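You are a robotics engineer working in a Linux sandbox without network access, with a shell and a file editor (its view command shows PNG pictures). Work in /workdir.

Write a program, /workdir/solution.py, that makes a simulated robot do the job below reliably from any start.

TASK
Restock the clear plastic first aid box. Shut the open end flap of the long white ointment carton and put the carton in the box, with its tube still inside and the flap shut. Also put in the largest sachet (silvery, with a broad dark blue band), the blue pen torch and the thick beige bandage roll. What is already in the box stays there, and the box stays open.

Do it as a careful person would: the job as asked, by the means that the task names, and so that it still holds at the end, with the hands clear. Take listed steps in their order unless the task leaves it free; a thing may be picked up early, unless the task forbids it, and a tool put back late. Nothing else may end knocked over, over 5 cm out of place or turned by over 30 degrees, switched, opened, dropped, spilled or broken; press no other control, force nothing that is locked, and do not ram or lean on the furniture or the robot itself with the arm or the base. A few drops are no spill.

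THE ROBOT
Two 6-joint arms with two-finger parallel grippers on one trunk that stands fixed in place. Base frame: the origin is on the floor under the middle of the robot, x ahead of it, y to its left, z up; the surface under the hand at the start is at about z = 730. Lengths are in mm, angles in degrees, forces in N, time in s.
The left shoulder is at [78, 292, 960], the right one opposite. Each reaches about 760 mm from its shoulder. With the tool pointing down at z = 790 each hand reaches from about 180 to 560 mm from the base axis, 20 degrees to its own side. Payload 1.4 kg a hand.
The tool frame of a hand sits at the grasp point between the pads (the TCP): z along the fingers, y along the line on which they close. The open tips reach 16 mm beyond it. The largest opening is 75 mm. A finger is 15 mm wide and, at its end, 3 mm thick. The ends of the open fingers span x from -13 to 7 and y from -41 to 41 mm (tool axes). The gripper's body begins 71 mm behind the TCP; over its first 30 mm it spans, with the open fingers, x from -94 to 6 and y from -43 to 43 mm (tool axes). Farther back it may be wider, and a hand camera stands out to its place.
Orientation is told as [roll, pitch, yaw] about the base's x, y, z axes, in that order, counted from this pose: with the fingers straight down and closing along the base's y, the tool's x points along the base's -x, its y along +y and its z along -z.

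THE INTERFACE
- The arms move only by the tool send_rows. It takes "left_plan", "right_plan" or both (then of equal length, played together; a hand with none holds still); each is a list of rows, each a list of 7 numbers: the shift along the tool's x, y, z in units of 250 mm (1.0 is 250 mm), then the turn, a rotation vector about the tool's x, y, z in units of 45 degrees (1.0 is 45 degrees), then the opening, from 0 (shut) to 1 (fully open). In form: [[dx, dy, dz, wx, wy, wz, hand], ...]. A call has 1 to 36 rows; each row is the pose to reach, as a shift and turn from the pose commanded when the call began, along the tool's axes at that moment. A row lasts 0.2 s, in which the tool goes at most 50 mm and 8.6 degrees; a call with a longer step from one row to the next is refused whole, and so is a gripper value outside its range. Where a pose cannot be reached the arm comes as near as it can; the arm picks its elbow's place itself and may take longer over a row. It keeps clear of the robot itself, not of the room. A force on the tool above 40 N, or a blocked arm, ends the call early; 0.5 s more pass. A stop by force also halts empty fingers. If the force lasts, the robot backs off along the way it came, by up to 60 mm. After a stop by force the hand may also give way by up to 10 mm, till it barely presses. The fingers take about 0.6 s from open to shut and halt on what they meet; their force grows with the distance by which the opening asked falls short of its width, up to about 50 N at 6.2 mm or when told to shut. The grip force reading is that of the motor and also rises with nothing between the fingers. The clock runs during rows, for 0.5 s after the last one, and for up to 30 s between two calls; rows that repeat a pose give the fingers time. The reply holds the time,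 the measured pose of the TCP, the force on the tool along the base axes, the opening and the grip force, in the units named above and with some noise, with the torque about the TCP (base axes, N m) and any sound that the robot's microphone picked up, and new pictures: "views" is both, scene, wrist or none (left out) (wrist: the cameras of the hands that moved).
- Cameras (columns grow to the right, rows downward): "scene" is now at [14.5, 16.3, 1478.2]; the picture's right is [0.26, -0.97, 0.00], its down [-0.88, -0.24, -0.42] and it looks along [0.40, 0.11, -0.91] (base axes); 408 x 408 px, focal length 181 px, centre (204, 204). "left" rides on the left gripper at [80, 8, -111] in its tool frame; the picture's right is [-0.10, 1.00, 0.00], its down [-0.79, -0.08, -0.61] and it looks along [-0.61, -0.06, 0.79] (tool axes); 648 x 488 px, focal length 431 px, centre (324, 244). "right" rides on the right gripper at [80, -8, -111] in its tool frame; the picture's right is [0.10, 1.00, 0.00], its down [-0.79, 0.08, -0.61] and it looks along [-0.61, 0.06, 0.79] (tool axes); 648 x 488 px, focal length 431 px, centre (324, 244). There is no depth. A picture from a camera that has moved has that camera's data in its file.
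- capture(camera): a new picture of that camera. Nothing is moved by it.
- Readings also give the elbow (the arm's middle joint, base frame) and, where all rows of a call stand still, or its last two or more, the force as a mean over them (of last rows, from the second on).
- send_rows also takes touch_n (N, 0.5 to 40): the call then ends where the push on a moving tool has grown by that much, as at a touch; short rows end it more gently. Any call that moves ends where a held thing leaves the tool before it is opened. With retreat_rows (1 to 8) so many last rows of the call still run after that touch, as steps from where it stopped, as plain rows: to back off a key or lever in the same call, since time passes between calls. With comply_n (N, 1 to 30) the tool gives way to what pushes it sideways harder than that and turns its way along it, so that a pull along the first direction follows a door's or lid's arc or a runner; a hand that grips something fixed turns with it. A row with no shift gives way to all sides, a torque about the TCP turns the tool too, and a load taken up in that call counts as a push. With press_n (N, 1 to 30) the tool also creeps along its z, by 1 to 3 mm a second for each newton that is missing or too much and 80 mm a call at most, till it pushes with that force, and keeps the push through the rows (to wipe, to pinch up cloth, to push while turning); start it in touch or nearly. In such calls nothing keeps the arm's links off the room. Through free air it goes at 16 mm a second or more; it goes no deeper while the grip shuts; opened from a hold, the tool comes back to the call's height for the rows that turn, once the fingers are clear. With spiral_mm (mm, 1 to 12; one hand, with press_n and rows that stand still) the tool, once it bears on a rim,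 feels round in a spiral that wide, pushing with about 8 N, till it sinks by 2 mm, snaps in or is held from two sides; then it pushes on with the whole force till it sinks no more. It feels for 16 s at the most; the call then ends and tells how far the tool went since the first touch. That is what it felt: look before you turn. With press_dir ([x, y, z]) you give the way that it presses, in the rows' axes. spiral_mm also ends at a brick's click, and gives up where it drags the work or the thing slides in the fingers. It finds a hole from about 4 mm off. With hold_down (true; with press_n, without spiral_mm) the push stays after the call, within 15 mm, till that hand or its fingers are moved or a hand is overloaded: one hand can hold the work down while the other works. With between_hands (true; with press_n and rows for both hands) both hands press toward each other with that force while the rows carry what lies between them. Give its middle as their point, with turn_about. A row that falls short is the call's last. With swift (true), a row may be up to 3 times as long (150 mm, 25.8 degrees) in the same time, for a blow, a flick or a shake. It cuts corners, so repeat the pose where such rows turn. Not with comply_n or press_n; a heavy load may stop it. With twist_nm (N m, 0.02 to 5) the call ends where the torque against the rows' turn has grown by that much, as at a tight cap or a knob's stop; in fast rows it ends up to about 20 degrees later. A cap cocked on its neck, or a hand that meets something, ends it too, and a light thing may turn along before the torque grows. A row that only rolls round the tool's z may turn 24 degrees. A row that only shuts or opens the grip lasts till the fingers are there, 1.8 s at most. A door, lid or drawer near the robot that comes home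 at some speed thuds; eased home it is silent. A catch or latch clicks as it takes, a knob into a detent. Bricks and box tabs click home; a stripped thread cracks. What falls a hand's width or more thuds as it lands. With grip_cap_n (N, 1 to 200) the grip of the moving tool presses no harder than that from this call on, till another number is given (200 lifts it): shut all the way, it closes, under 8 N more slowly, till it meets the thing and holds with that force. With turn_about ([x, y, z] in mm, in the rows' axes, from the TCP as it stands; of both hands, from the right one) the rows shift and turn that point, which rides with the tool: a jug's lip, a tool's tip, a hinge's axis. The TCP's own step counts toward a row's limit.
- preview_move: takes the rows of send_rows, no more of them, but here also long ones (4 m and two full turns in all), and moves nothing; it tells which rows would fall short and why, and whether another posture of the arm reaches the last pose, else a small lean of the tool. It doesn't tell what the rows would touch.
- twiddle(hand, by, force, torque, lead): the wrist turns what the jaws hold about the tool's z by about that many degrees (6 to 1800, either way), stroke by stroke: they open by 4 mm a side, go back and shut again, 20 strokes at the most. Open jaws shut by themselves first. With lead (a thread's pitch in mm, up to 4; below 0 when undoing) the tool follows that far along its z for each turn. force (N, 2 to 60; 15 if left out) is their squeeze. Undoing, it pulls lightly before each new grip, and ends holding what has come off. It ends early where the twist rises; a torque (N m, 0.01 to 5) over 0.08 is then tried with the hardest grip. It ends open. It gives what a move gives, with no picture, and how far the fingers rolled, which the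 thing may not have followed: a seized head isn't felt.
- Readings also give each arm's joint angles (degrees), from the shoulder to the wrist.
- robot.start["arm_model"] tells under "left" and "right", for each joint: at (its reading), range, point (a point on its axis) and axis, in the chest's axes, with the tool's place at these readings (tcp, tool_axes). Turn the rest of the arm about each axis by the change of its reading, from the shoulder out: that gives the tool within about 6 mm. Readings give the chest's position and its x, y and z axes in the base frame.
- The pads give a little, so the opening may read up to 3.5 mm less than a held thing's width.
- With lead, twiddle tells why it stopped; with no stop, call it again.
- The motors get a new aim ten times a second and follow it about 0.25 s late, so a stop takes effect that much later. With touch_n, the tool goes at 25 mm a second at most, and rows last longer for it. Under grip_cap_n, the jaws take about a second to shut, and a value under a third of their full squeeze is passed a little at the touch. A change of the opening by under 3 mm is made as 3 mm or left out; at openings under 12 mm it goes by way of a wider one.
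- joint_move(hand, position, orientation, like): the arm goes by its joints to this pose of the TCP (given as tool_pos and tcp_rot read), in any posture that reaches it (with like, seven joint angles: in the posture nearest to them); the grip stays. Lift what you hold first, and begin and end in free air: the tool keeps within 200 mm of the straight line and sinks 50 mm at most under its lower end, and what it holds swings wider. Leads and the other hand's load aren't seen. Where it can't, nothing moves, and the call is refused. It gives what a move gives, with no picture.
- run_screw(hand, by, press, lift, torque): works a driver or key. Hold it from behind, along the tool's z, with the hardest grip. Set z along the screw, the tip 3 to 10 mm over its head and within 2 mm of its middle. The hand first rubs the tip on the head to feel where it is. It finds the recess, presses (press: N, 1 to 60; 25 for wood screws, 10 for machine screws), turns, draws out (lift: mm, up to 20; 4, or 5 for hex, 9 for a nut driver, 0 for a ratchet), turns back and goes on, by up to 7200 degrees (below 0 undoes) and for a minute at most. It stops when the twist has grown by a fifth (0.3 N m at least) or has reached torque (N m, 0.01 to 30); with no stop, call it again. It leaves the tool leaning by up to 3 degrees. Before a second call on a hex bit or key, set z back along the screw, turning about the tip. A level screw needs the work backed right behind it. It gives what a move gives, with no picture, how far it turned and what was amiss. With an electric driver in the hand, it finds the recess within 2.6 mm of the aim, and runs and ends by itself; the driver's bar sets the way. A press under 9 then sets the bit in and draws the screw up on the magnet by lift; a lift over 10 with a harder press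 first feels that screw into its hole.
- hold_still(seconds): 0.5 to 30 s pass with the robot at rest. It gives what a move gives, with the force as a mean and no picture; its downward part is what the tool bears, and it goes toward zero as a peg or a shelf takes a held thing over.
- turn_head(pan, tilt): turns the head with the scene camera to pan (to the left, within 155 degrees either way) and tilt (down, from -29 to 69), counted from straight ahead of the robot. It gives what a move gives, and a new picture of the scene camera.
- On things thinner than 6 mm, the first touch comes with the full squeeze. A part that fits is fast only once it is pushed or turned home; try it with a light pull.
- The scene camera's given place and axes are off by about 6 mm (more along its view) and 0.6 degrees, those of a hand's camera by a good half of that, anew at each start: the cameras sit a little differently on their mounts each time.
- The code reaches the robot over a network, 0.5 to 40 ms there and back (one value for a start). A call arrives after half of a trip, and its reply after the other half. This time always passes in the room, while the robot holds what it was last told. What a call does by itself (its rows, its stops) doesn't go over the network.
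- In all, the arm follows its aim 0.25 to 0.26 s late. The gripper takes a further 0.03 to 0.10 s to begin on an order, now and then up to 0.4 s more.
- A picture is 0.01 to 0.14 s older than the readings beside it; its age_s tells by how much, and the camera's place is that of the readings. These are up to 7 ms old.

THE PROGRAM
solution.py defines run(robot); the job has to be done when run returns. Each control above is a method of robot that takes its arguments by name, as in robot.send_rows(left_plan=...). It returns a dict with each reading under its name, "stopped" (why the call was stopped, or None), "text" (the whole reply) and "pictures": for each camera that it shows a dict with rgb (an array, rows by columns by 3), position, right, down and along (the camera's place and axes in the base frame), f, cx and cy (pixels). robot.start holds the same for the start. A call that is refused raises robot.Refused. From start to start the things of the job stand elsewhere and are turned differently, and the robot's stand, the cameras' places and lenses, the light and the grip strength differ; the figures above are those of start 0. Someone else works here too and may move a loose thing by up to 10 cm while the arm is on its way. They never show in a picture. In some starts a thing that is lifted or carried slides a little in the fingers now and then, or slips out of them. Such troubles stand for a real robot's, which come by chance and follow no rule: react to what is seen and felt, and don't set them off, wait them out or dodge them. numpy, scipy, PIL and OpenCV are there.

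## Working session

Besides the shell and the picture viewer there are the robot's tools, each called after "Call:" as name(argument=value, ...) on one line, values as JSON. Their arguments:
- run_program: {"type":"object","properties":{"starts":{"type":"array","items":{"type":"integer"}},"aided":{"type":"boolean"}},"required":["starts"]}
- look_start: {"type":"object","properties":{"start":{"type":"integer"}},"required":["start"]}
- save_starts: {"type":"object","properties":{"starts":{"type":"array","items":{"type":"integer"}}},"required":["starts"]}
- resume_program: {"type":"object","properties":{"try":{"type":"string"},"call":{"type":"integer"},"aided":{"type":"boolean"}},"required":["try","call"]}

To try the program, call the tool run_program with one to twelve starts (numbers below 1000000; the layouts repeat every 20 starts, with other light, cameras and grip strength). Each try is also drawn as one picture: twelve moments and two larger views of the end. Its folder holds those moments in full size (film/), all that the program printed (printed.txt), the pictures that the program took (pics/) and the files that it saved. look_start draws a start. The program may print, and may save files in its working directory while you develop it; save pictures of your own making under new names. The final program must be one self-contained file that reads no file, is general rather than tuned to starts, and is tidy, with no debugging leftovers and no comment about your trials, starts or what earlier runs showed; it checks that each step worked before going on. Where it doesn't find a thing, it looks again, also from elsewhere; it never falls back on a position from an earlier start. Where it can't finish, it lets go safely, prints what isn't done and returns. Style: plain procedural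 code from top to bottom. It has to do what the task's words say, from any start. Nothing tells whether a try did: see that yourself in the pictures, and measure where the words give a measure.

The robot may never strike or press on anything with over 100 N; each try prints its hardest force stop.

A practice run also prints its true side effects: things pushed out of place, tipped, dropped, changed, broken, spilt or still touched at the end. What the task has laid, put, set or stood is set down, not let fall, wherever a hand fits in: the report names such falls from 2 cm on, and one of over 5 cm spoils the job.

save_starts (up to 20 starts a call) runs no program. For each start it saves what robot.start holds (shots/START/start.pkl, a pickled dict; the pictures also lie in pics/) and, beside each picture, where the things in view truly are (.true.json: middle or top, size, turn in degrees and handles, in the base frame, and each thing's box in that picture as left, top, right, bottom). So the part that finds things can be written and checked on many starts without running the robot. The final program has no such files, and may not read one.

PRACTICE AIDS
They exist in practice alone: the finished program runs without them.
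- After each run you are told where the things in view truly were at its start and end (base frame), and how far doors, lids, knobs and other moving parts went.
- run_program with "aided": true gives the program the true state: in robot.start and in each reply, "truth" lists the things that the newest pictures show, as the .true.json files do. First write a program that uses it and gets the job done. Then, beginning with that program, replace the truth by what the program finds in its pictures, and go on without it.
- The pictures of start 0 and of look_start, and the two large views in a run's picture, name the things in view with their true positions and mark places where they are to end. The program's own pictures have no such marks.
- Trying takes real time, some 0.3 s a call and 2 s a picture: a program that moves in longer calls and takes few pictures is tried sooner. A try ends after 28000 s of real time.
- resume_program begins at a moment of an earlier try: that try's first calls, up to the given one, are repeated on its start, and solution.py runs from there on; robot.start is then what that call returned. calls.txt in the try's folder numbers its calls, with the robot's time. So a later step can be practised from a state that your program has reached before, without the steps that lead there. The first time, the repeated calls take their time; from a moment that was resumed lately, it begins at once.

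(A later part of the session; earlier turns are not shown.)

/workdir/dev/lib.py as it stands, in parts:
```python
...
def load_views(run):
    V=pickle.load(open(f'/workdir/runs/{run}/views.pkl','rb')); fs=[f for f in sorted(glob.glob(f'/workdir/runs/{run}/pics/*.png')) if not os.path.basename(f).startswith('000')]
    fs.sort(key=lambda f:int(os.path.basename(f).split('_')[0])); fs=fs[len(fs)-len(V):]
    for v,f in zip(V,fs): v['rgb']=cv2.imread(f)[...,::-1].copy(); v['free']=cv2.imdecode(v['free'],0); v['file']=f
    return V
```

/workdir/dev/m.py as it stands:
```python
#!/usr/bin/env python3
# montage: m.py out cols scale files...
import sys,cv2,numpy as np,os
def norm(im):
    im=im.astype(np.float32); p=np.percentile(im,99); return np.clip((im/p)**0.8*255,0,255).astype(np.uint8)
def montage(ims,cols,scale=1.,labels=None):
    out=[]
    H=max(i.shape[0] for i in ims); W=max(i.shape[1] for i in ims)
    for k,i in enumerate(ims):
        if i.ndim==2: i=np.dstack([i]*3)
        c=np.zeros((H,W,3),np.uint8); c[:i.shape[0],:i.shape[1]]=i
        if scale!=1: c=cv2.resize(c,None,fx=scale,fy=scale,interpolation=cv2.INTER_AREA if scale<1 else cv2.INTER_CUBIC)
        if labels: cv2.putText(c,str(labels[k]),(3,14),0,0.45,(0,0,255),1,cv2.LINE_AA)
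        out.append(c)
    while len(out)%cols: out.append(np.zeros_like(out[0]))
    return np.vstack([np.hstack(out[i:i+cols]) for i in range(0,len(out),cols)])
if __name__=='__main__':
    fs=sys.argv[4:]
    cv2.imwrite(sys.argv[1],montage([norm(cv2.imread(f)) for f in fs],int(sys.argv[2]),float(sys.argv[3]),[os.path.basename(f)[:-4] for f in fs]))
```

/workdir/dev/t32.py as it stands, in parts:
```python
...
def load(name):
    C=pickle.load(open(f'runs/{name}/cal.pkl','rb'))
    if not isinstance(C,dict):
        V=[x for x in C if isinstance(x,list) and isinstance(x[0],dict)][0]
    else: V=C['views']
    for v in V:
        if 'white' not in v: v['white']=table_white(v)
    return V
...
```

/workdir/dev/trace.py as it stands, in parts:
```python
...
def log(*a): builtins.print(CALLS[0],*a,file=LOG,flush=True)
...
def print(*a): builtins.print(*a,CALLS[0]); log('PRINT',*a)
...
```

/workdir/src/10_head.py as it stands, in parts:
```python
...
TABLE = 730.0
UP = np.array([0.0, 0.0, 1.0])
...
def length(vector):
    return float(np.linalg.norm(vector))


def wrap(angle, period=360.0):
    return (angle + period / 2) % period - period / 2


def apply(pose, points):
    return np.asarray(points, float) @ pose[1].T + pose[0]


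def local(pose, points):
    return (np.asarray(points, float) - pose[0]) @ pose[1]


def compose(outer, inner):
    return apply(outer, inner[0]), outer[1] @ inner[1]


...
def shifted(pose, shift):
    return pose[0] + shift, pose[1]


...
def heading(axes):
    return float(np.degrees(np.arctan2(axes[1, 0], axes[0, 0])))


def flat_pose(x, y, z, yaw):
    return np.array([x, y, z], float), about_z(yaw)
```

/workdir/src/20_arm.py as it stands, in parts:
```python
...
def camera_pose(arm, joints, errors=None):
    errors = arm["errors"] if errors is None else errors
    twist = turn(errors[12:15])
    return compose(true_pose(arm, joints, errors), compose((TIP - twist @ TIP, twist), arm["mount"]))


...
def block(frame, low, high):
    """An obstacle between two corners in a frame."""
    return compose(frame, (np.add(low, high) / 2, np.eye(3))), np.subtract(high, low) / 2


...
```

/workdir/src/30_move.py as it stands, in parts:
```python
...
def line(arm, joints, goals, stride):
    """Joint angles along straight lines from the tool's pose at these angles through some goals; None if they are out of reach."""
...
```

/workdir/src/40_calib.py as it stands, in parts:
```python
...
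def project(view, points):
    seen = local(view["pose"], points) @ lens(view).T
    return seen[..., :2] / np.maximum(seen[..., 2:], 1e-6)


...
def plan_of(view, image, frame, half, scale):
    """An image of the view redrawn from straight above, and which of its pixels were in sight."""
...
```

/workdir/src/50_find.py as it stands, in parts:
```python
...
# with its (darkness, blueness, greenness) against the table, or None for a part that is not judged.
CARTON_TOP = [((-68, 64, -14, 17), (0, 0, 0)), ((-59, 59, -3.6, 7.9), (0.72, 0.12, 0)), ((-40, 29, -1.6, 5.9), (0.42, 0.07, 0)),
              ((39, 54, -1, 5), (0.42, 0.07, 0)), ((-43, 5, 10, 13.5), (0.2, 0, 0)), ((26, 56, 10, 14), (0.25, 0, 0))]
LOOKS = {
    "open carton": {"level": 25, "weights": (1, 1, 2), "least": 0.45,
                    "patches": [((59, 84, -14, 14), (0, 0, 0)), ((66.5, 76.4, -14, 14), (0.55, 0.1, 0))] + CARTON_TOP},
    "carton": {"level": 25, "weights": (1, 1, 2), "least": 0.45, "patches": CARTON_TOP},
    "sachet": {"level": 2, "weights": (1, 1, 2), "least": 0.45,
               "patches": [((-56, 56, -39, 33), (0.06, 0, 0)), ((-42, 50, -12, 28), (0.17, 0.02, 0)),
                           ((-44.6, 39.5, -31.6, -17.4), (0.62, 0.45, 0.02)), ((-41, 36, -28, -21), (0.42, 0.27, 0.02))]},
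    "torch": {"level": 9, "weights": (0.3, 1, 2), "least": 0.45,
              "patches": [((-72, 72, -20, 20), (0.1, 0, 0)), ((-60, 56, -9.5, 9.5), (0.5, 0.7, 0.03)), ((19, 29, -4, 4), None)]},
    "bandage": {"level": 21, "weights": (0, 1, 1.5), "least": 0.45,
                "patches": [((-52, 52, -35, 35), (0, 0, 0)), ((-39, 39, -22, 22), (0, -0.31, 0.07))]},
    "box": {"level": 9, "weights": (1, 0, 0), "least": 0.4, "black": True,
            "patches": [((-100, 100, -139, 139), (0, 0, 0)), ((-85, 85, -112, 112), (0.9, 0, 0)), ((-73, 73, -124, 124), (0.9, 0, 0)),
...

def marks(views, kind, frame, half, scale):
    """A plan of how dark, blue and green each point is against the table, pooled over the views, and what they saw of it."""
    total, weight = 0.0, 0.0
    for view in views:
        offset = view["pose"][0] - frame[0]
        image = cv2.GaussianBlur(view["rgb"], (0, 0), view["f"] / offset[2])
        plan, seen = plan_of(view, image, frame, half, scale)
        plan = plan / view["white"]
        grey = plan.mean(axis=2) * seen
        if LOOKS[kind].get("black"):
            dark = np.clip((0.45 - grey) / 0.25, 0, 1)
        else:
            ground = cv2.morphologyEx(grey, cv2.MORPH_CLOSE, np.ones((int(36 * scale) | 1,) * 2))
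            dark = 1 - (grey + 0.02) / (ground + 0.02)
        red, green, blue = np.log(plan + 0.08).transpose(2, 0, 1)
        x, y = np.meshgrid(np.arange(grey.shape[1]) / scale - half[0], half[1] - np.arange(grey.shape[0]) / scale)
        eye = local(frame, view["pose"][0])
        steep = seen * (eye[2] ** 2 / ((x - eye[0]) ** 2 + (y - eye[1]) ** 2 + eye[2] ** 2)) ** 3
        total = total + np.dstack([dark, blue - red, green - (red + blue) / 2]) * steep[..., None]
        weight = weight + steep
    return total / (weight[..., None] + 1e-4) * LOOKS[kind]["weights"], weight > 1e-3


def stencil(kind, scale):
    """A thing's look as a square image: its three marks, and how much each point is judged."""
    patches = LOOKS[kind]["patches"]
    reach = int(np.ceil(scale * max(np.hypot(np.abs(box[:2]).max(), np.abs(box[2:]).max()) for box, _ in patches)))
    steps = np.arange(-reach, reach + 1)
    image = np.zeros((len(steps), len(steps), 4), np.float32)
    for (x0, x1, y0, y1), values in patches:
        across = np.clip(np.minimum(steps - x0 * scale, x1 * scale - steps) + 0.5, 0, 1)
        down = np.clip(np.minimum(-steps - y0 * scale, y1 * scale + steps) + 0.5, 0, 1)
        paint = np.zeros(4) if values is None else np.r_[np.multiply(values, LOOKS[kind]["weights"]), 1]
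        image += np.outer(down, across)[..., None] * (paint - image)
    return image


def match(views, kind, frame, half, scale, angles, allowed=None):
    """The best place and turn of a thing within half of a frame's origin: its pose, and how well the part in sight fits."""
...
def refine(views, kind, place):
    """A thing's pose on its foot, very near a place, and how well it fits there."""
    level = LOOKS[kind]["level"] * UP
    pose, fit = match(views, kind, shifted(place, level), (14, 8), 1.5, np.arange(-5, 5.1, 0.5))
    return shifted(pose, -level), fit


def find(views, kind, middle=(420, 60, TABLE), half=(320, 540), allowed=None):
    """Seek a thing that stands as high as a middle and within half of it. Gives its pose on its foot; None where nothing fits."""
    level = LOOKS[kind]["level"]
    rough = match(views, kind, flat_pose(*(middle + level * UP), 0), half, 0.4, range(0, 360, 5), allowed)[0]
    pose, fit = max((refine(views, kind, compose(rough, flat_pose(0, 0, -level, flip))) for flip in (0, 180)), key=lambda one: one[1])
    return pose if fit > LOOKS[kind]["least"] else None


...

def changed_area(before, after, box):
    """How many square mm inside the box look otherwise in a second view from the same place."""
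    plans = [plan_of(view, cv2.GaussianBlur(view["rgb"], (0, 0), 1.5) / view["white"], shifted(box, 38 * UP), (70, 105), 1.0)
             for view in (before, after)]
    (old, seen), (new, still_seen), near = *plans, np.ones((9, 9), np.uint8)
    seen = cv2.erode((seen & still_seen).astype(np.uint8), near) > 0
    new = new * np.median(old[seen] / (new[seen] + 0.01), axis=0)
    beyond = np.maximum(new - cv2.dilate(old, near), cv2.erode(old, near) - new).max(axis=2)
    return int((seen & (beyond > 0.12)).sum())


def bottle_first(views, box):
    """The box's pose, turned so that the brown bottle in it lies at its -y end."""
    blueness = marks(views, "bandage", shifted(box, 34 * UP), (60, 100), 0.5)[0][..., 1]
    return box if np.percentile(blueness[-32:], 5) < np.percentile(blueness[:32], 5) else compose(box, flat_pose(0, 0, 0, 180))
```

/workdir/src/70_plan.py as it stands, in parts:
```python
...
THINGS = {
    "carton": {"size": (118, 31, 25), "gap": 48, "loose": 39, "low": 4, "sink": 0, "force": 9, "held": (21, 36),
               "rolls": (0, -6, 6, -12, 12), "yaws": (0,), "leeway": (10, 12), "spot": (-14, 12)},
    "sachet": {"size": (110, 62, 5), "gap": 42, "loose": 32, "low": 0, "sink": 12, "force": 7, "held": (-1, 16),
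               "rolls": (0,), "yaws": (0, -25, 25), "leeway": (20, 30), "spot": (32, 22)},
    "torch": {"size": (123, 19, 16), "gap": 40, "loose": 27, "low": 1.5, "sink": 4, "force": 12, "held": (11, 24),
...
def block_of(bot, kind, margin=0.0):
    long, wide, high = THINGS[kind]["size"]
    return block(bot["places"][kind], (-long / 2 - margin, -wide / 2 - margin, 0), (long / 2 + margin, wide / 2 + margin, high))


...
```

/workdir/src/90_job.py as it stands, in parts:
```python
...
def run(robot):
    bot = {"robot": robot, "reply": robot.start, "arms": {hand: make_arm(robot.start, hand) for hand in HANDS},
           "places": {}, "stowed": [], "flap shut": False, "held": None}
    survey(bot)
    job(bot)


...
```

```bash
cd /workdir && cat > dev/t43.py <<'E'
exec(open('dev/lib.py').read())
# draws the believed place of a thing into the views taken at some calls: run kind calls...
ims=[];labs=[]
for spec in sys.argv[1:]:
    run,kind,*calls=spec.split(',')
    V=load_views(run)
    for v in V:
        if str(v['call']) in calls:
            im=norm(v['rgb'])[...,::-1].copy(); L,W,H=THINGS[kind]['size']
            for P,col in ((v['places'][kind],(0,0,255)),):
                for z in (0,H):
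                    q=project(v,apply(P,[[-L/2,-W/2,z],[L/2,-W/2,z],[L/2,W/2,z],[-L/2,W/2,z]])); cv2.polylines(im,[np.int32(q)],True,col if z else (0,200,0),1)
            ims.append(im); labs.append('%s %d %s'%(run[-3:],v['call'],v['hand']))
cv2.imwrite('dev/a.png',montage(ims,min(3,len(ims)),0.8,labs))
E
python3 dev/t43.py 020_start208,torch,158,162,178,182,186,191
```

```text
(no output)
```

View /workdir/dev/a.png

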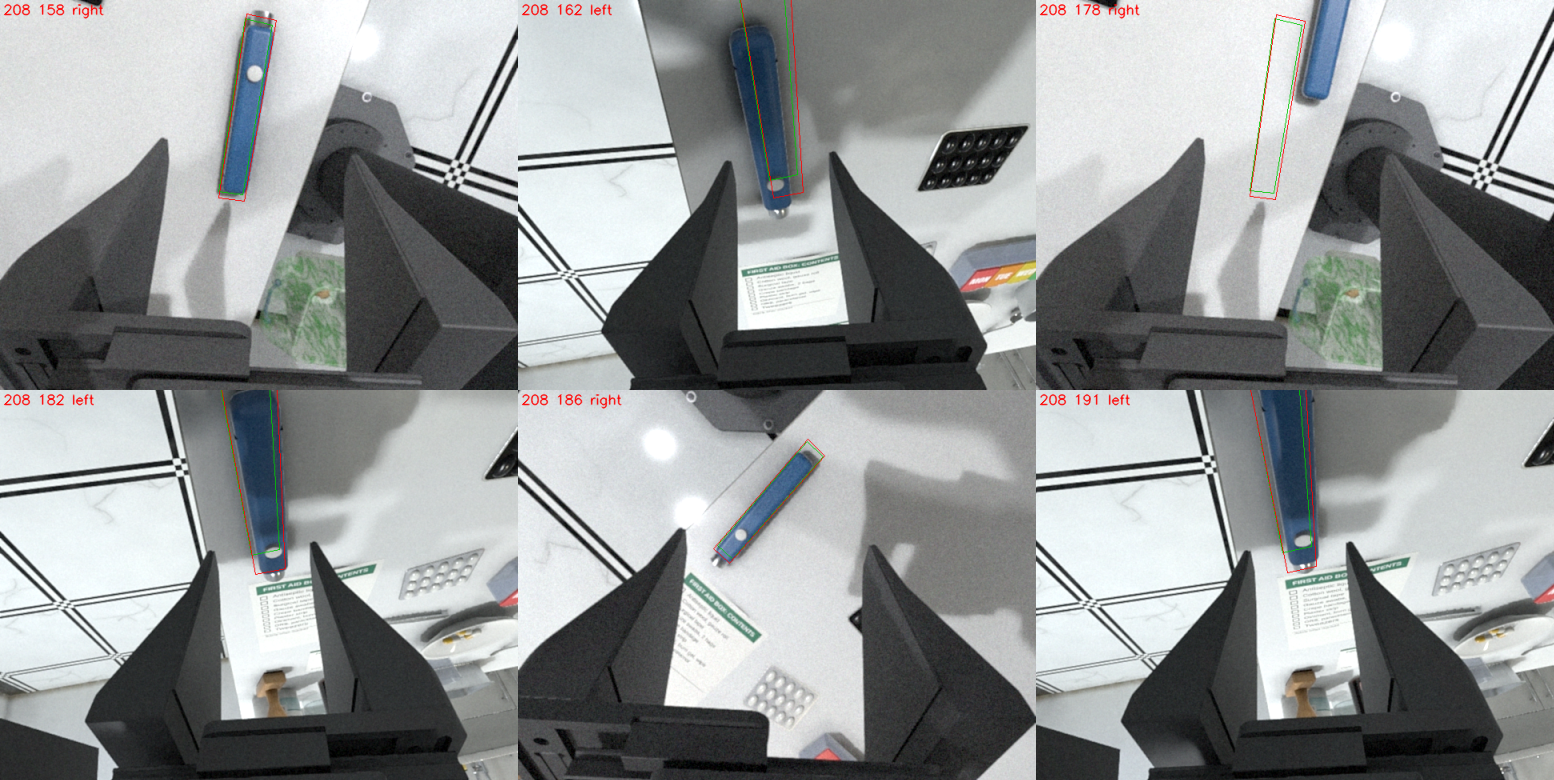

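```bash
cd /workdir && python3 - <<'E'
p='src/50_find.py'; s=open(p).read()
old=s[s.index('def marks('):s.index('def stencil(')]
new='''def marks_of(view, kind, frame, half, scale):
    """A plan of how dark, blue and green each point is against the table, and how steeply the view sees it."""
    eye = local(frame, view["pose"][0])
    plan, seen = plan_of(view, cv2.GaussianBlur(view["rgb"], (0, 0), view["f"] / eye[2]), frame, half, scale)
    plan = plan / view["white"]
    grey = plan.mean(axis=2) * seen
    if kind == "box":
        dark = np.clip((0.45 - grey) / 0.25, 0, 1)
    else:
        ground = cv2.morphologyEx(grey, cv2.MORPH_CLOSE, np.ones((int(36 * scale) | 1,) * 2))
        dark = 1 - (grey + 0.02) / (ground + 0.02)
    red, green, blue = np.log(plan + 0.08).transpose(2, 0, 1)
    x, y = np.meshgrid(np.arange(grey.shape[1]) / scale - half[0], half[1] - np.arange(grey.shape[0]) / scale)
    steep = (eye[2] ** 2 / ((x - eye[0]) ** 2 + (y - eye[1]) ** 2 + eye[2] ** 2)) ** 3
    return np.dstack([dark, blue - red, green - (red + blue) / 2]), seen * steep


def marks(views, kind, frame, half, scale):
    """The marks pooled over some views, and what they saw. A thing with depth has its tint both above and below the frame."""
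    total, weight, depth = 0.0, 0.0, LOOKS[kind].get("depth", 0) * UP
    for view in views:
        plan, steep = marks_of(view, kind, shifted(frame, depth), half, scale)
        if depth.any():
            under, also = marks_of(view, kind, shifted(frame, -depth), half, scale)
            plan, steep = np.where(np.abs(under[..., 1:2]) < np.abs(plan[..., 1:2]), under, plan), np.minimum(steep, also)
        total, weight = total + plan * steep[..., None], weight + steep
    return total / (weight[..., None] + 1e-4) * LOOKS[kind]["weights"], weight > 1e-3


'''
s=s.replace(old,new).replace(', "least": 0.4, "black": True,',', "least": 0.4,')
s=s.replace('"torch": {"level": 9,','"torch": {"level": 8, "depth": 6,').replace('"bandage": {"level": 21,','"bandage": {"level": 21, "depth": 13,')
s=s.replace('blueness = marks(views, "bandage", shifted(box','blueness = marks(views, "sachet", shifted(box')
open(p,'w').write(s)
E
cat > dev/t44.py <<'E'
exec(open('dev/lib.py').read())
# low looks: wide search against the place known before
kinds=sys.argv[1].split(',')
for a in sys.argv[2].split(';'):
    if a: exec(a)
for run in sys.argv[3:]:
    V=load_views(run); out=[]
    for k,v in enumerate(V):
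        if len(v['places'])<5 or v['held'] or len(v['stowed'])==4: continue
        kind=list(THINGS)[len(v['stowed'])]; tcp=v['pose'][0]
        if kind not in kinds or v['pose'][0][2]>935: continue
        g='open carton' if kind=='carton' and not v['shut'] else kind
        ref,f0=refine([V[k-1]],g,v['places'][kind]); L=LOOKS[g]['level']
        rough=match([v],g,flat_pose(*ref[0][:2],TABLE+L,0),(110,110),0.4,range(0,360,5))[0]
        p,f=max((refine([v],g,compose(rough,flat_pose(0,0,-L,flip))) for flip in (0,180)),key=lambda o:o[1])
        d=local(ref,p[0]); d[0]*=np.sign(local(ref,tcp)[0])
        out.append('%s %.2f>%.2f (%.0f,%.1f,%.1f)'%(g[:4],f0,f,d[0],d[1],wrap(heading(p[1])-heading(ref[1]),180)))
    print(run[-3:],' | '.join(out),flush=True)
E
export OMP_NUM_THREADS=1 OPENBLAS_NUM_THREADS=1; R=$(cd runs; ls -d 019_* 020_*); (python3 dev/t44.py torch,bandage "" $R > /tmp/o1 & python3 dev/t44.py carton,sachet "" $R > /tmp/o2; wait); cat /tmp/o1 /tmp/o2
```

```text
103 torc 0.89>0.80 (-6,0.3,0.5) | torc 0.89>0.75 (-7,0.1,-0.5) | band 0.96>0.91 (-1,0.6,-2.5)
106 torc 0.87>0.82 (25,4.7,-0.5) | torc 0.81>0.89 (33,-1.3,0.5) | band 0.95>0.91 (-7,3.7,-3.5)
107 torc 0.88>0.86 (36,1.3,-1.0) | band 0.95>0.86 (-1,-0.0,-3.0)
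112 torc 0.90>0.77 (28,0.9,0.5) | torc 0.91>0.79 (27,-1.5,-0.5) | band 0.93>0.90 (-2,2.5,-6.5) | band 0.96>0.89 (2,-2.9,-6.5)
115 torc 0.88>0.83 (-6,1.2,-0.5) | band 0.95>0.86 (-1,-0.1,-2.0)
119 torc 0.89>0.83 (29,1.7,-0.5) | band 0.92>0.89 (1,0.7,-1.5)
200 torc 0.90>0.85 (35,2.4,0.0) | band 0.94>0.89 (1,-0.9,-4.0)
203 torc 0.89>0.66 (-7,0.8,0.5) | band 0.91>0.85 (-1,0.0,-3.5) | band 0.92>0.85 (-3,1.0,-3.5)
204 torc 0.86>0.81 (36,4.4,-0.5) | band 0.94>0.85 (-1,-1.0,-4.5) | band 0.94>0.86 (2,1.0,-3.5)
205 torc 0.86>0.83 (22,-0.8,0.5) | band 0.93>0.87 (2,-2.3,-4.0) | band 0.95>0.89 (-5,1.8,-6.0)
206 torc 0.87>0.80 (22,-2.4,0.0) | band 0.96>0.90 (-7,-0.8,-5.5) | band 0.96>0.89 (-6,2.4,-3.5)
208 torc 0.88>0.82 (18,-7.7,-0.5) | torc 0.68>0.86 (26,1.2,-0.5) | torc 0.87>0.85 (27,2.2,0.5) | band 0.95>0.91 (-6,1.6,-4.5)
210 torc 0.90>0.83 (21,-1.5,0.5) | band 0.93>0.88 (-6,2.8,-4.0) | band 0.93>0.87 (-3,1.1,-3.5)
213 torc 0.87>0.83 (27,0.7,0.0) | band 0.95>0.88 (3,-2.3,-3.5)
215 torc 0.90>0.85 (-0,0.7,-0.5) | band 0.94>0.86 (2,0.8,-2.0) | band 0.94>0.86 (-0,0.7,-2.0)
217 torc 0.88>0.77 (-9,5.0,0.5) | band 0.95>0.87 (-0,1.2,-0.5)
103 open 0.79>0.69 (-4,0.1,-0.5) | cart 0.74>0.79 (2,0.7,0.0) | sach 0.86>0.77 (-5,-48.2,0.0)
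106 open 0.71>0.64 (-2,0.7,0.5) | cart 0.76>0.72 (-2,0.7,0.0) | sach 0.79>0.72 (6,-47.7,0.0)
107 open 0.76>0.68 (5,-1.3,-0.5) | cart 0.76>0.80 (-0,0.7,0.5) | sach 0.82>0.80 (-0,-0.7,0.5)
112 open 0.71>0.59 (-3,-0.6,1.0) | cart 0.75>0.72 (1,1.2,0.5) | sach 0.81>0.77 (2,-0.2,0.5)
115 open 0.76>0.61 (-3,0.7,0.0) | cart 0.77>0.79 (1,0.0,-0.5) | sach 0.81>0.75 (2,1.0,-1.0)
119 open 0.76>0.70 (-2,-0.6,0.0) | cart 0.79>0.77 (0,-1.1,-0.5) | sach 0.84>0.76 (-1,-0.6,0.0) | sach 0.83>0.83 (3,-0.2,-0.5)
200 open 0.75>0.68 (4,-1.3,0.5) | cart 0.75>0.85 (-1,0.6,0.5) | sach 0.80>0.80 (-1,0.0,0.5)
203 open 0.75>0.65 (-3,-1.0,0.5) | cart 0.74>0.78 (1,1.9,0.0) | sach 0.85>0.82 (-0,-2.8,0.0)
204 open 0.72>0.69 (5,0.5,0.5) | cart 0.72>0.81 (-2,1.0,0.0) | sach 0.80>0.78 (1,0.7,0.5)
205 open 0.73>0.61 (4,5.2,0.5) | cart 0.72>0.84 (0,1.1,0.5) | sach 0.83>0.76 (1,0.0,-0.5)
206 open 0.74>0.67 (1,5.7,0.5) | cart 0.76>0.72 (-1,1.8,-0.5) | sach 0.84>0.77 (-1,1.9,-0.5)
208 open 0.70>0.63 (6,5.4,1.0) | cart 0.76>0.72 (-1,1.8,0.5) | sach 0.81>0.75 (-1,0.6,0.0)
210 open 0.68>0.65 (-5,-1.0,0.0) | cart 0.66>0.81 (1,2.5,-1.0) | sach 0.84>0.73 (3,-2.1,-1.0)
213 open 0.75>0.61 (-4,-1.6,1.0) | cart 0.68>0.80 (5,0.7,-0.5) | sach 0.82>0.82 (-0,1.3,0.5)
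215 open 0.76>0.61 (3,3.5,0.5) | cart 0.77>0.80 (2,-0.7,-0.5) | sach 0.83>0.76 (1,0.7,0.0)
217 open 0.69>0.64 (-5,-1.0,1.0) | cart 0.70>0.82 (1,2.9,-1.0) | sach 0.85>0.73 (3,-1.9,0.0)
```

```bash
cd /workdir && cat > dev/t45.py <<'E'
exec(open('dev/lib.py').read())
ims=[];labs=[]
for spec in sys.argv[1:]:
    run,kind,n=spec.split(','); V=load_views(run); c=0
    for k,v in enumerate(V):
        if len(v['places'])<5 or v['held'] or len(v['stowed'])==4 or v['pose'][0][2]>935 or list(THINGS)[len(v['stowed'])]!=kind: continue
        c+=1
        if c!=int(n): continue
        ref=refine([V[k-1]],kind,v['places'][kind])[0]; fr=shifted(ref,LOOKS[kind]['level']*UP)
        pl,seen=plan_of(v,v['rgb'],fr,(130,45),1.5); m,s=marks([v],kind,fr,(130,45),1.5); m=m/LOOKS[kind]['weights']
        a=norm(pl*seen[...,None])[...,::-1].copy(); b=np.clip(128+m[...,1]*128,0,255).astype(np.uint8)*s; d=np.clip(m[...,0]*255,0,255).astype(np.uint8)*s
        im=np.vstack([a,np.dstack([b]*3),np.dstack([d]*3)])
        for x in (-60,56): cv2.line(im,(int((130+x)*1.5),0),(int((130+x)*1.5),999),(0,0,255),1)
        ims.append(im); labs.append(run[-3:]+' %s'%local(ref,v['pose'][0]).round())
cv2.imwrite('dev/a.png',montage(ims,min(4,len(ims)),1,labs))
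E
python3 dev/t45.py 019_start107,torch,1 020_start204,torch,1 020_start203,torch,1 020_start208,torch,1 019_start106,torch,1 020_start213,torch,1 019_start103,sachet,1 019_start106,sachet,1
```

```text
(no output)
```

View /workdir/dev/a.png

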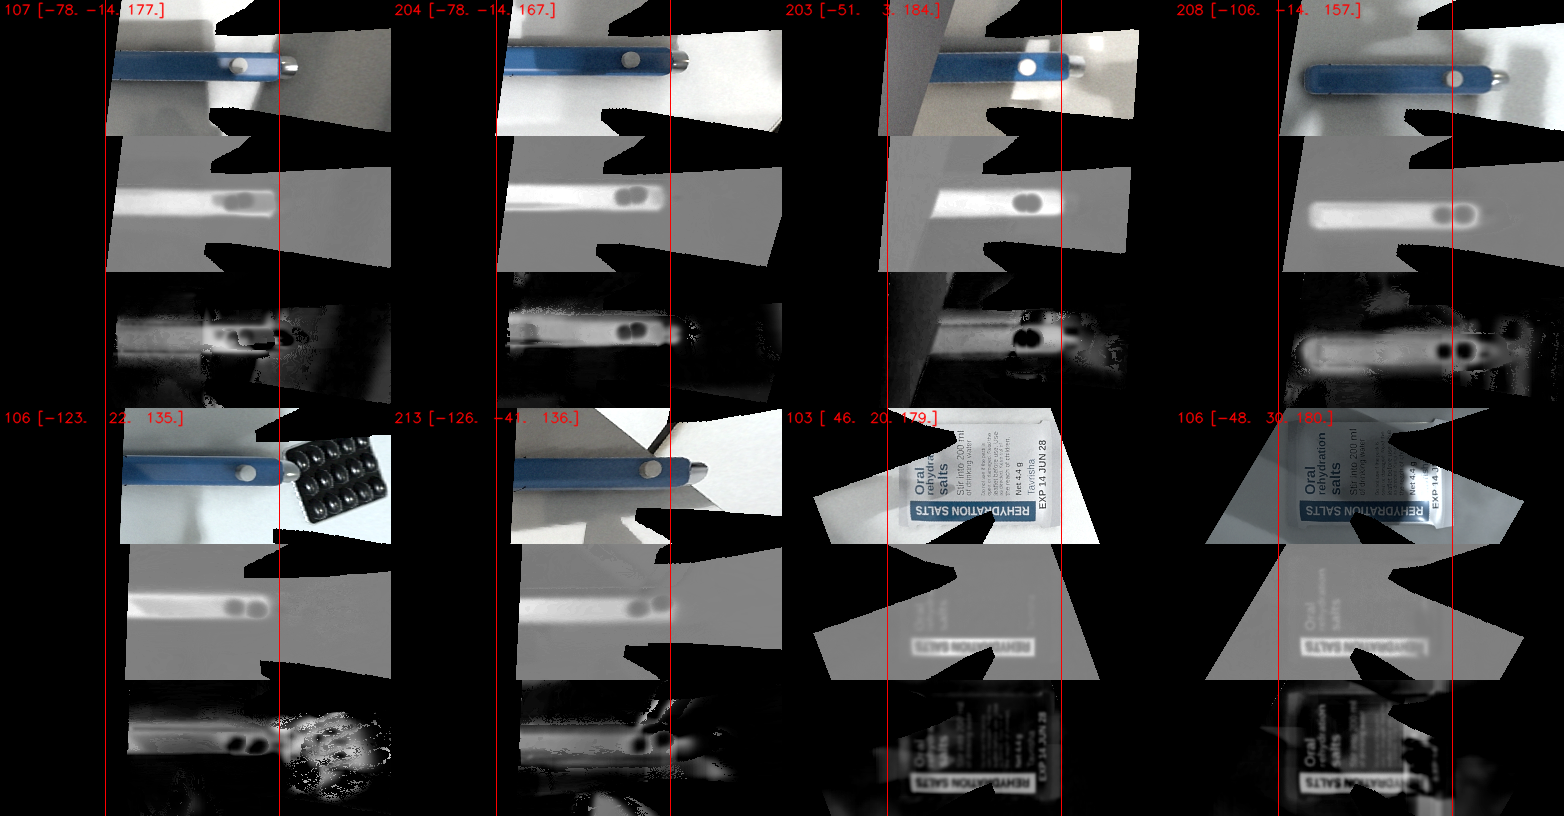

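```bash
cd /workdir && python3 - <<'E'
p='src/50_find.py'; s=open(p).read()
s=s.replace('''"patches": [((-72, 72, -20, 20), (0.1, 0, 0)), ((-60, 56, -9.5, 9.5), (0.5, 0.7, 0.03)), ((19, 29, -4, 4), None)]},''',
'''"patches": [((-90, 90, -20, 20), (0.1, 0, 0)), ((-59, 55, -9, 9), (0.5, 0.7, 0.03)), ((17, 44, -5, 5), None)]},''')
s=s.replace('''((-42, 50, -12, 28), (0.17, 0.02, 0)),
''','''((-42, 50, -12, 28), (0.17, 0.02, 0)), ((-42, -22, -12, 24), (0.28, 0.12, 0)),
''')
s=s.replace('''    pose, fit = max((refine(views, kind, compose(rough, flat_pose(0, 0, -level, flip))) for flip in (0, 180)), key=lambda one: one[1])
''','''    ways = (flat_pose(0, 0, -level, 0), flat_pose(*LOOKS[kind].get("flipped", (0, 0)), -level, 180))
    pose, fit = max((refine(views, kind, compose(rough, way)) for way in ways), key=lambda one: one[1])
''')
s=s.replace('"sachet": {"level": 2,','"sachet": {"level": 2, "flipped": (-5, -49),')
s=s.replace('''def find(views''','''def track(views, kind, place):
    """Like refine, for a thing that may have been shifted by some centimetres."""
    level = LOOKS[kind]["level"] * UP
    return refine(views, kind, shifted(match(views, kind, shifted(place, level), (60, 40), 0.5, range(-12, 13, 4))[0], -level))


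def find(views''')
open(p,'w').write(s)
s=open('dev/t44.py').read()
old=s[s.index('        rough=match'):s.index('        d=local')]
s=s.replace(old,'        p,f=track([v],g,ref)\n')
open('dev/t44.py','w').write(s)
E
export OMP_NUM_THREADS=1 OPENBLAS_NUM_THREADS=1; R=$(cd runs; ls -d 019_* 020_*); (python3 dev/t44.py torch "" $R > /tmp/o1 & python3 dev/t44.py sachet "" $R > /tmp/o2; wait); paste /tmp/o2 /tmp/o1
```

```text
103 sach 0.83>0.79 (-0,1.3,-0.5)	103 torc 0.89>0.82 (-5,0.7,-0.5) | torc 0.90>0.77 (-7,0.0,-0.5)
106 sach 0.78>0.70 (1,1.3,0.5)	106 torc 0.89>0.82 (3,4.0,-0.5) | torc 0.85>0.89 (-2,-2.0,-0.5)
107 sach 0.80>0.78 (0,-0.7,0.5)	107 torc 0.91>0.89 (3,0.7,-0.5)
112 sach 0.79>0.75 (3,-0.0,0.5)	112 torc 0.92>0.77 (5,1.3,-0.5) | torc 0.92>0.78 (3,-1.3,-0.5)
115 sach 0.79>0.72 (1,0.7,-1.5)	115 torc 0.91>0.88 (-5,1.3,-0.5)
119 sach 0.83>0.77 (-1,-0.7,-0.5) | sach 0.81>0.84 (4,-0.0,-1.0)	119 torc 0.91>0.87 (-3,1.3,-0.5)
200 sach 0.78>0.78 (-1,-0.0,0.5)	200 torc 0.90>0.88 (-1,2.0,0.5)
203 sach 0.82>0.80 (-1,-3.3,0.5)	203 torc 0.89>0.67 (-8,0.7,0.5)
204 sach 0.78>0.75 (1,0.7,0.5)	204 torc 0.88>0.85 (3,4.0,-0.5)
205 sach 0.81>0.74 (1,0.0,-1.0)	205 torc 0.88>0.84 (-4,-0.7,-0.5)
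206 sach 0.82>0.75 (-1,2.0,-0.5)	206 torc 0.88>0.82 (2,-2.7,-0.5)
208 sach 0.79>0.73 (0,0.7,-0.5)	208 torc 0.91>0.87 (-21,-8.0,0.5) | torc 0.78>0.82 (2,1.3,0.5) | torc 0.91>0.82 (5,2.0,0.5)
210 sach 0.81>0.71 (4,-2.0,0.5)	210 torc 0.91>0.87 (-4,-1.3,0.5)
213 sach 0.79>0.80 (0,1.3,0.5)	213 torc 0.89>0.79 (-6,1.2,-0.5)
215 sach 0.80>0.73 (2,0.7,-0.5)	215 torc 0.92>0.88 (-0,0.7,-0.5)
217 sach 0.82>0.70 (3,-2.0,0.5)	217 torc 0.89>0.79 (-6,4.7,0.5)
```

```bash
cd /workdir && cat > dev/t46.py <<'E'
exec(open('dev/lib.py').read())
# true and false fits in the overviews
for a in sys.argv[1].split(';'):
    if a: exec(a)
for run in sys.argv[2:]:
    V=load_views(run); P=[v for v in V if len(v['places'])==5][0]['places']; P=dict(P); O=V[:12]; out=[]
    P['sachet']=[v for v in V if len(v['stowed'])==1 and v['pose'][0][2]<935][0]['places']['sachet']
    arms=pickle.load(open(sorted(glob.glob(f'runs/{run}/state_*'))[0],'rb'))[0]['arms']
    for v in O: v['pose']=camera_pose(arms[v['hand']],v['joints'])
    bot={'places':P}
    for kind in ('open carton','sachet','torch','bandage'):
        k=kind.split()[-1]; L=LOOKS[kind]['level']
        def best(names):
            taken=[block(P[n],(-90,-129,-50),(90,129,99)) if n=='box' else block_of(bot,n,10 if n!=k else 35) for n in names]
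            al=lambda pts:np.all([(np.abs(local(p,pts))>h)[...,:2].any(axis=-1) for p,h in taken],axis=0)
            rough=match(O,kind,flat_pose(420,60,TABLE+L,0),(320,540),0.4,range(0,360,5),al)[0]
            return sorted((refine(O,kind,compose(rough,w)) for w in (flat_pose(0,0,-L,0),flat_pose(*LOOKS[kind].get('flipped',(0,0)),-L,180))),key=lambda o:-o[1])
        t=best([n for n in P if n!=k]); f=best(list(P))
        out.append('%s %.2f/%.2f d%2.0f f %.2f %s'%(kind[:4],t[0][1],t[1][1],length(t[0][0][0]-P[k][0]),f[0][1],local(P['box'],f[0][0][0])[:2].round().astype(int)))
    print(run[-3:],' | '.join(out),flush=True)
E
export OMP_NUM_THREADS=1 OPENBLAS_NUM_THREADS=1; (python3 dev/t46.py "" 020_start20{0,3,4,5,6} 019_start10{3,7} > /tmp/o1 & python3 dev/t46.py "" 020_start2{08,10,13,15,17} 019_start11{2,9} > /tmp/o2; wait); cat /tmp/o1 /tmp/o2
```

```text
200 open 0.80/0.60 d 0 f 0.54 [-304  -13] | sach 0.81/0.72 d 1 f 0.50 [-182  -88] | torc 0.89/0.86 d 1 f 0.21 [-159   57] | band 0.95/0.95 d 1 f 0.30 [103  75]
203 open 0.79/0.63 d 1 f 0.63 [-360  157] | sach 0.81/0.71 d 2 f 0.53 [-182  -75] | torc 0.90/0.86 d 2 f 0.21 [-161  128] | band 0.92/0.92 d 2 f 0.21 [ -35 -471]
204 open 0.81/0.61 d 1 f 0.53 [-319  -36] | sach 0.82/0.78 d 1 f 0.52 [-178  -80] | torc 0.87/0.85 d 0 f 0.23 [-164   93] | band 0.93/0.93 d 4 f 0.28 [102  77]
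205 open 0.80/0.60 d 1 f 0.64 [-354  150] | sach 0.84/0.74 d 1 f 0.54 [-174  -84] | torc 0.85/0.82 d 1 f 0.18 [-237 -164] | band 0.93/0.93 d 3 f 0.27 [  21 -469]
206 open 0.80/0.66 d 1 f 0.42 [-320 -619] | sach 0.86/0.74 d 2 f 0.57 [-176  -18] | torc 0.85/0.79 d 1 f 0.17 [-131 -395] | band 0.92/0.92 d 8 f 0.22 [  18 -668]
103 open 0.81/0.62 d 0 f 0.65 [-354  160] | sach 0.84/0.73 d 2 f 0.49 [-336  138] | torc 0.91/0.86 d 2 f 0.21 [-162   97] | band 0.93/0.93 d 1 f 0.24 [ -37 -471]
107 open 0.77/0.57 d 1 f 0.55 [-314   -8] | sach 0.81/0.72 d 1 f 0.49 [-176  -86] | torc 0.87/0.83 d 1 f 0.21 [-160   58] | band 0.94/0.94 d 1 f 0.29 [102  77]
208 open 0.79/0.65 d 1 f 0.46 [-208  337] | sach 0.85/0.75 d 1 f 0.54 [-178  -90] | torc 0.85/0.81 d 1 f 0.16 [-210 -349] | band 0.91/0.91 d 9 f 0.20 [  26 -670]
210 open 0.83/0.62 d 0 f 0.68 [-377  147] | sach 0.83/0.73 d 2 f 0.55 [-177  -78] | torc 0.87/0.83 d 1 f 0.24 [-161  127] | band 0.93/0.93 d10 f 0.20 [-119 -373]
213 open 0.81/0.60 d 1 f 0.64 [-336  155] | sach 0.85/0.74 d 2 f 0.51 [-343  183] | torc 0.88/0.84 d 1 f 0.21 [-242 -260] | band 0.92/0.92 d 2 f 0.27 [  -2 -451]
215 open 0.76/0.59 d 1 f 0.69 [-337  185] | sach 0.83/0.74 d 2 f 0.51 [-291  167] | torc 0.88/0.84 d 1 f 0.18 [-133 -159] | band 0.93/0.93 d 3 f 0.26 [102  68]
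217 open 0.82/0.63 d 1 f 0.67 [-375  148] | sach 0.82/0.70 d 2 f 0.46 [-345  132] | torc 0.87/0.84 d 3 f 0.15 [-185 -222] | band 0.93/0.93 d10 f 0.25 [-139 -355]
112 open 0.80/0.65 d 1 f 0.47 [-207  337] | sach 0.86/0.75 d 1 f 0.55 [-178  -89] | torc 0.86/0.83 d 1 f 0.15 [-202 -437] | band 0.91/0.91 d10 f 0.20 [  20 -671]
119 open 0.81/0.60 d 1 f 0.70 [-365  181] | sach 0.84/0.72 d 3 f 0.48 [-337  163] | torc 0.88/0.84 d 2 f 0.25 [-164   90] | band 0.93/0.93 d 1 f 0.20 [-119 -333]
```

```bash
cd /workdir && python3 - <<'E'
p='src/50_find.py'; s=open(p).read()
old=s[s.index('def changed_area('):s.index('def bottle_first(')]
new='''def changes(before, after, box):
    """How many square mm look otherwise in a second view from the same place: inside the box, and along its walls."""
    (old, seen), (new, still_seen) = (plan_of(view, cv2.GaussianBlur(view["rgb"], (0, 0), 1.5) / view["white"],
                                              shifted(box, 38 * UP), (90, 129), 1.0) for view in (before, after))
    near = np.ones((9, 9), np.uint8)
    seen = cv2.erode((seen & still_seen).astype(np.uint8), near) > 0
    new = new * np.median(old[seen] / (new[seen] + 0.01), axis=0)
    changed = seen & (np.maximum(new - cv2.dilate(old, near), cv2.erode(old, near) - new).max(axis=2) > 0.12)
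    return changed[22:-22, 22:-22].sum(), changed.sum() - changed[14:-14, 14:-14].sum()


'''
s=s.replace(old,new)
s=s.replace('CARTON_TOP = [((-68, 64, -14, 17), (0, 0, 0)),','CARTON_TOP = [((-88, 64, -14, 17), (0, 0, 0)),')
s=s.replace('[((59, 84, -14, 14), (0, 0, 0)), ((66.5','[((59, 88, -14, 14), (0, 0, 0)), ((66.5')
s=s.replace('"open carton": {"level": 25, "weights": (1, 1, 2), "least": 0.45','"open carton": {"level": 25, "weights": (1, 1, 2), "least": 0.56')
s=s.replace('"carton": {"level": 25, "weights": (1, 1, 2), "least": 0.45','"carton": {"level": 25, "weights": (1, 1, 2), "least": 0.56')
s=s.replace('(-5, -49), "weights": (1, 1, 2), "least": 0.45','(-5, -49), "weights": (1, 1, 2), "least": 0.62')
s=s.replace('(0.3, 1, 2), "least": 0.45','(0.3, 1, 2), "least": 0.55').replace('(0, 1, 1.5), "least": 0.45','(0, 1, 1.5), "least": 0.6')
open(p,'w').write(s)
E
cat > dev/t42.py <<'E'
exec(open('dev/lib.py').read())
for run in sys.argv[1:]:
    V=load_views(run); first=[v for v in V if len(v['places'])==5][0]
    picks=[v for v in V if len(v['places'])==5 and v['hand']==first['hand'] and np.abs(v['joints']-first['joints']).max()<2]
    print(run,[(round(length(a['pose'][0]-b['pose'][0])),*map(int,changes(a,b,a['places']['box']))) for a,b in zip(picks,picks[1:])])
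    v=picks[0]; box=v['places']['box']
    print('      simulated box shifts',[int(changes(v,dict(v,pose=shifted(v['pose'],box[1]@d)),box)[1]) for d in ([0,8,0],[8,0,0],[0,15,0],[15,0,0],[0,40,0],[-40,0,0],[70,-70,0])])
E
export OMP_NUM_THREADS=1 OPENBLAS_NUM_THREADS=1; (python3 dev/t42.py $(cd runs; ls -d 020_*) > /tmp/o1; python3 dev/t44.py carton "" $(cd runs; ls -d 020_*) >> /tmp/o1 ) & python3 dev/t46.py "" 020_start2{10,15,05} 019_start11{2,9} | cut -c1-50 > /tmp/o2; wait; cat /tmp/o1 /tmp/o2
```

```text
020_start200 [(2, 6828, 1), (2, 2330, 0), (1, 1674, 2), (2, 2988, 0)]
      simulated box shifts [139, 899, 1089, 2331, 1292, 685, 3213]
020_start203 [(1, 5207, 11), (6, 3390, 0), (4, 8637, 176), (4, 2642, 596)]
      simulated box shifts [87, 548, 1064, 1844, 2354, 1285, 1733]
020_start204 [(3, 7554, 2), (2, 993, 0), (1, 2880, 0), (2, 2646, 89)]
      simulated box shifts [111, 819, 901, 2095, 1454, 517, 2527]
020_start205 [(1, 5017, 617), (2, 3108, 0), (2, 3200, 114), (2, 2970, 95)]
      simulated box shifts [76, 385, 785, 1057, 1843, 1936, 1046]
020_start206 [(4, 6382, 35), (2, 3512, 503), (2, 2685, 0), (3, 3147, 522)]
      simulated box shifts [658, 869, 1241, 1636, 1262, 1920, 1201]
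020_start208 [(1, 4972, 23), (2, 3610, 9), (1, 4704, 0), (1, 6163, 573)]
      simulated box shifts [498, 1308, 1432, 2832, 1819, 2129, 3346]
020_start210 [(2, 4826, 129), (2, 5063, 0), (1, 4688, 0), (3, 2091, 589)]
      simulated box shifts [76, 555, 926, 1872, 2327, 1077, 1557]
020_start213 [(1, 2753, 55), (3, 4014, 0), (1, 3650, 0), (2, 2929, 44)]
      simulated box shifts [203, 422, 883, 1427, 1963, 1842, 786]
020_start215 [(3, 5117, 94), (2, 3491, 0), (3, 4953, 110), (4, 4003, 444)]
      simulated box shifts [123, 349, 819, 1691, 2298, 1080, 2102]
020_start217 [(3, 5821, 0), (3, 3371, 0), (1, 2986, 0), (5, 1546, 411)]
      simulated box shifts [75, 608, 905, 1877, 2386, 1092, 1487]
200 open 0.75>0.64 (4,-1.3,0.5) | cart 0.75>0.83 (0,0.7,0.5)
203 open 0.74>0.53 (20,-1.9,1.5) | cart 0.70>0.77 (2,2.0,-0.5)
204 open 0.72>0.69 (5,0.7,0.5) | cart 0.72>0.80 (-2,1.3,0.5)
205 open 0.72>0.53 (22,0.0,1.0) | cart 0.71>0.83 (1,1.3,0.5)
206 open 0.73>0.57 (18,0.7,0.5) | cart 0.76>0.72 (-1,2.0,-0.5)
208 open 0.68>0.51 (23,0.8,1.5) | cart 0.75>0.72 (-1,2.0,0.5)
210 open 0.62>0.48 (25,-1.3,0.5) | cart 0.60>0.79 (3,2.0,-0.5)
213 open 0.75>0.48 (30,-2.7,1.5) | cart 0.63>0.78 (7,0.7,-0.5)
215 open 0.76>0.52 (21,-1.3,1.0) | cart 0.75>0.79 (3,-0.7,-0.5)
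217 open 0.65>0.52 (20,-1.9,1.5) | cart 0.65>0.79 (3,2.7,-1.0)
210 open 0.82/0.49 d 0 f 0.64 [-376  147] | sach 0
215 open 0.75/0.47 d 2 f 0.69 [-337  185] | sach 0
205 open 0.80/0.48 d 1 f 0.64 [-355  150] | sach 0
112 open 0.76/0.52 d 1 f 0.47 [-207  337] | sach 0
119 open 0.80/0.51 d 1 f 0.68 [-365  181] | sach 0
```

```bash
cd /workdir && python3 - <<'E'
p='src/50_find.py'; s=open(p).read()
s=s.replace('CARTON_TOP = [((-88, 64, -14, 17), (0, 0, 0)),','CARTON_TOP = [((-68, 64, -14, 17), (0, 0, 0)),')
s=s.replace('[((59, 88, -14, 14), (0, 0, 0)), ((66.5','[((59, 84, -14, 14), (0, 0, 0)), ((66.5')
open(p,'w').write(s)
s=open('dev/t46.py').read().replace("for kind in ('open carton','sachet','torch','bandage'):","for kind in KINDS:").replace("for a in sys.argv[1]","KINDS=('open carton','sachet','torch','bandage')\nfor a in sys.argv[1]")
open('dev/t46.py','w').write(s)
E
export OMP_NUM_THREADS=1 OPENBLAS_NUM_THREADS=1
for w in 1 2.5; do X="KINDS=['open carton'];LOOKS['open carton']['weights']=LOOKS['carton']['weights']=(1,$w,2)"; ( python3 dev/t44.py carton "$X" $(cd runs; ls -d 020_* 019_*) > /tmp/o$w;  python3 dev/t46.py "$X" 020_start2{10,15,05,17,03} 019_start1{12,19,03} >> /tmp/o$w ) & done; wait; paste /tmp/o1 /tmp/o2.5
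```

```text
103 open 0.79>0.68 (-4,-0.0,-0.5) | cart 0.74>0.79 (2,0.7,-0.5)	103 open 0.69>0.67 (-3,0.7,-0.5) | cart 0.69>0.73 (2,0.7,-0.5)
106 open 0.71>0.64 (-2,0.7,0.5) | cart 0.76>0.71 (-1,0.7,-0.5)	106 open 0.51>0.63 (-1,0.7,0.5) | cart 0.65>0.60 (-1,0.7,0.0)
107 open 0.76>0.68 (5,-1.3,-0.5) | cart 0.76>0.81 (-1,0.7,0.5)	107 open 0.62>0.49 (1,-1.3,0.0) | cart 0.66>0.68 (-1,0.7,0.5)
112 open 0.71>0.60 (-2,-0.7,1.0) | cart 0.75>0.73 (1,1.3,0.5)	112 open 0.53>0.58 (-1,-0.7,1.0) | cart 0.68>0.64 (1,1.3,0.5)
115 open 0.76>0.61 (-3,0.7,-0.5) | cart 0.77>0.79 (1,0.0,-0.5)	115 open 0.60>0.60 (-1,0.7,-0.5) | cart 0.69>0.62 (1,-0.0,-0.5)
119 open 0.76>0.69 (-2,-0.7,-0.5) | cart 0.79>0.77 (0,-0.7,-0.5)	119 open 0.62>0.68 (-1,-0.7,1.0) | cart 0.71>0.61 (-1,-0.7,-0.5)
200 open 0.75>0.68 (4,-1.3,0.5) | cart 0.75>0.85 (-1,0.7,0.5)	200 open 0.65>0.51 (1,-1.3,0.5) | cart 0.66>0.75 (0,0.7,-0.5)
203 open 0.75>0.65 (-3,-1.3,0.5) | cart 0.74>0.78 (1,2.0,-0.5)	203 open 0.64>0.62 (-2,-1.3,0.5) | cart 0.66>0.73 (1,2.0,-0.5)
204 open 0.72>0.69 (5,0.7,0.5) | cart 0.72>0.82 (-2,1.3,0.5)	204 open 0.57>0.40 (3,0.7,0.0) | cart 0.54>0.64 (-2,1.3,0.5)
205 open 0.73>0.58 (-3,0.7,0.5) | cart 0.72>0.84 (1,1.3,0.5)	205 open 0.68>0.56 (-3,0.7,0.5) | cart 0.68>0.75 (1,1.3,0.5)
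206 open 0.74>0.65 (-1,1.3,0.5) | cart 0.76>0.72 (-1,2.0,-0.5)	206 open 0.64>0.64 (-1,1.3,0.5) | cart 0.70>0.67 (-1,2.0,-0.5)
208 open 0.70>0.60 (-3,1.3,1.0) | cart 0.76>0.72 (-1,2.0,0.5)	208 open 0.47>0.58 (-3,1.3,0.5) | cart 0.69>0.64 (-1,2.0,0.5)
210 open 0.68>0.65 (-5,-1.3,-0.5) | cart 0.66>0.81 (1,2.0,-0.5)	210 open 0.57>0.63 (-5,-1.3,1.0) | cart 0.58>0.74 (1,2.0,-0.5)
213 open 0.75>0.61 (-4,-2.0,0.5) | cart 0.68>0.80 (5,0.7,-0.5)	213 open 0.56>0.60 (-3,-2.0,0.5) | cart 0.59>0.76 (5,0.7,-0.5)
215 open 0.76>0.61 (-3,-1.3,0.5) | cart 0.77>0.80 (2,-0.7,-0.5)	215 open 0.65>0.59 (-3,-1.3,0.5) | cart 0.69>0.64 (2,-0.7,-0.5)
217 open 0.69>0.64 (-5,-1.3,1.0) | cart 0.70>0.81 (1,2.7,-1.0)	217 open 0.60>0.62 (-4,-1.3,1.0) | cart 0.64>0.77 (1,2.7,-0.5)
210 open 0.83/0.62 d 0 f 0.68 [-377  147]	210 open 0.77/0.56 d 0 f 0.56 [-377  147]
215 open 0.76/0.59 d 1 f 0.69 [-337  185]	215 open 0.71/0.52 d 1 f 0.55 [-337  185]
205 open 0.80/0.60 d 1 f 0.64 [-354  150]	205 open 0.75/0.54 d 1 f 0.46 [-354  150]
217 open 0.82/0.63 d 1 f 0.67 [-375  148]	217 open 0.78/0.58 d 1 f 0.54 [-375  148]
203 open 0.79/0.63 d 1 f 0.63 [-360  157]	203 open 0.74/0.57 d 1 f 0.45 [-359  157]
112 open 0.80/0.65 d 1 f 0.47 [-207  337]	112 open 0.75/0.58 d 1 f 0.41 [-207  337]
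119 open 0.81/0.60 d 1 f 0.70 [-365  181]	119 open 0.75/0.53 d 1 f 0.59 [-365  181]
103 open 0.81/0.62 d 0 f 0.65 [-354  160]	103 open 0.77/0.57 d 1 f 0.52 [-353  160]
```

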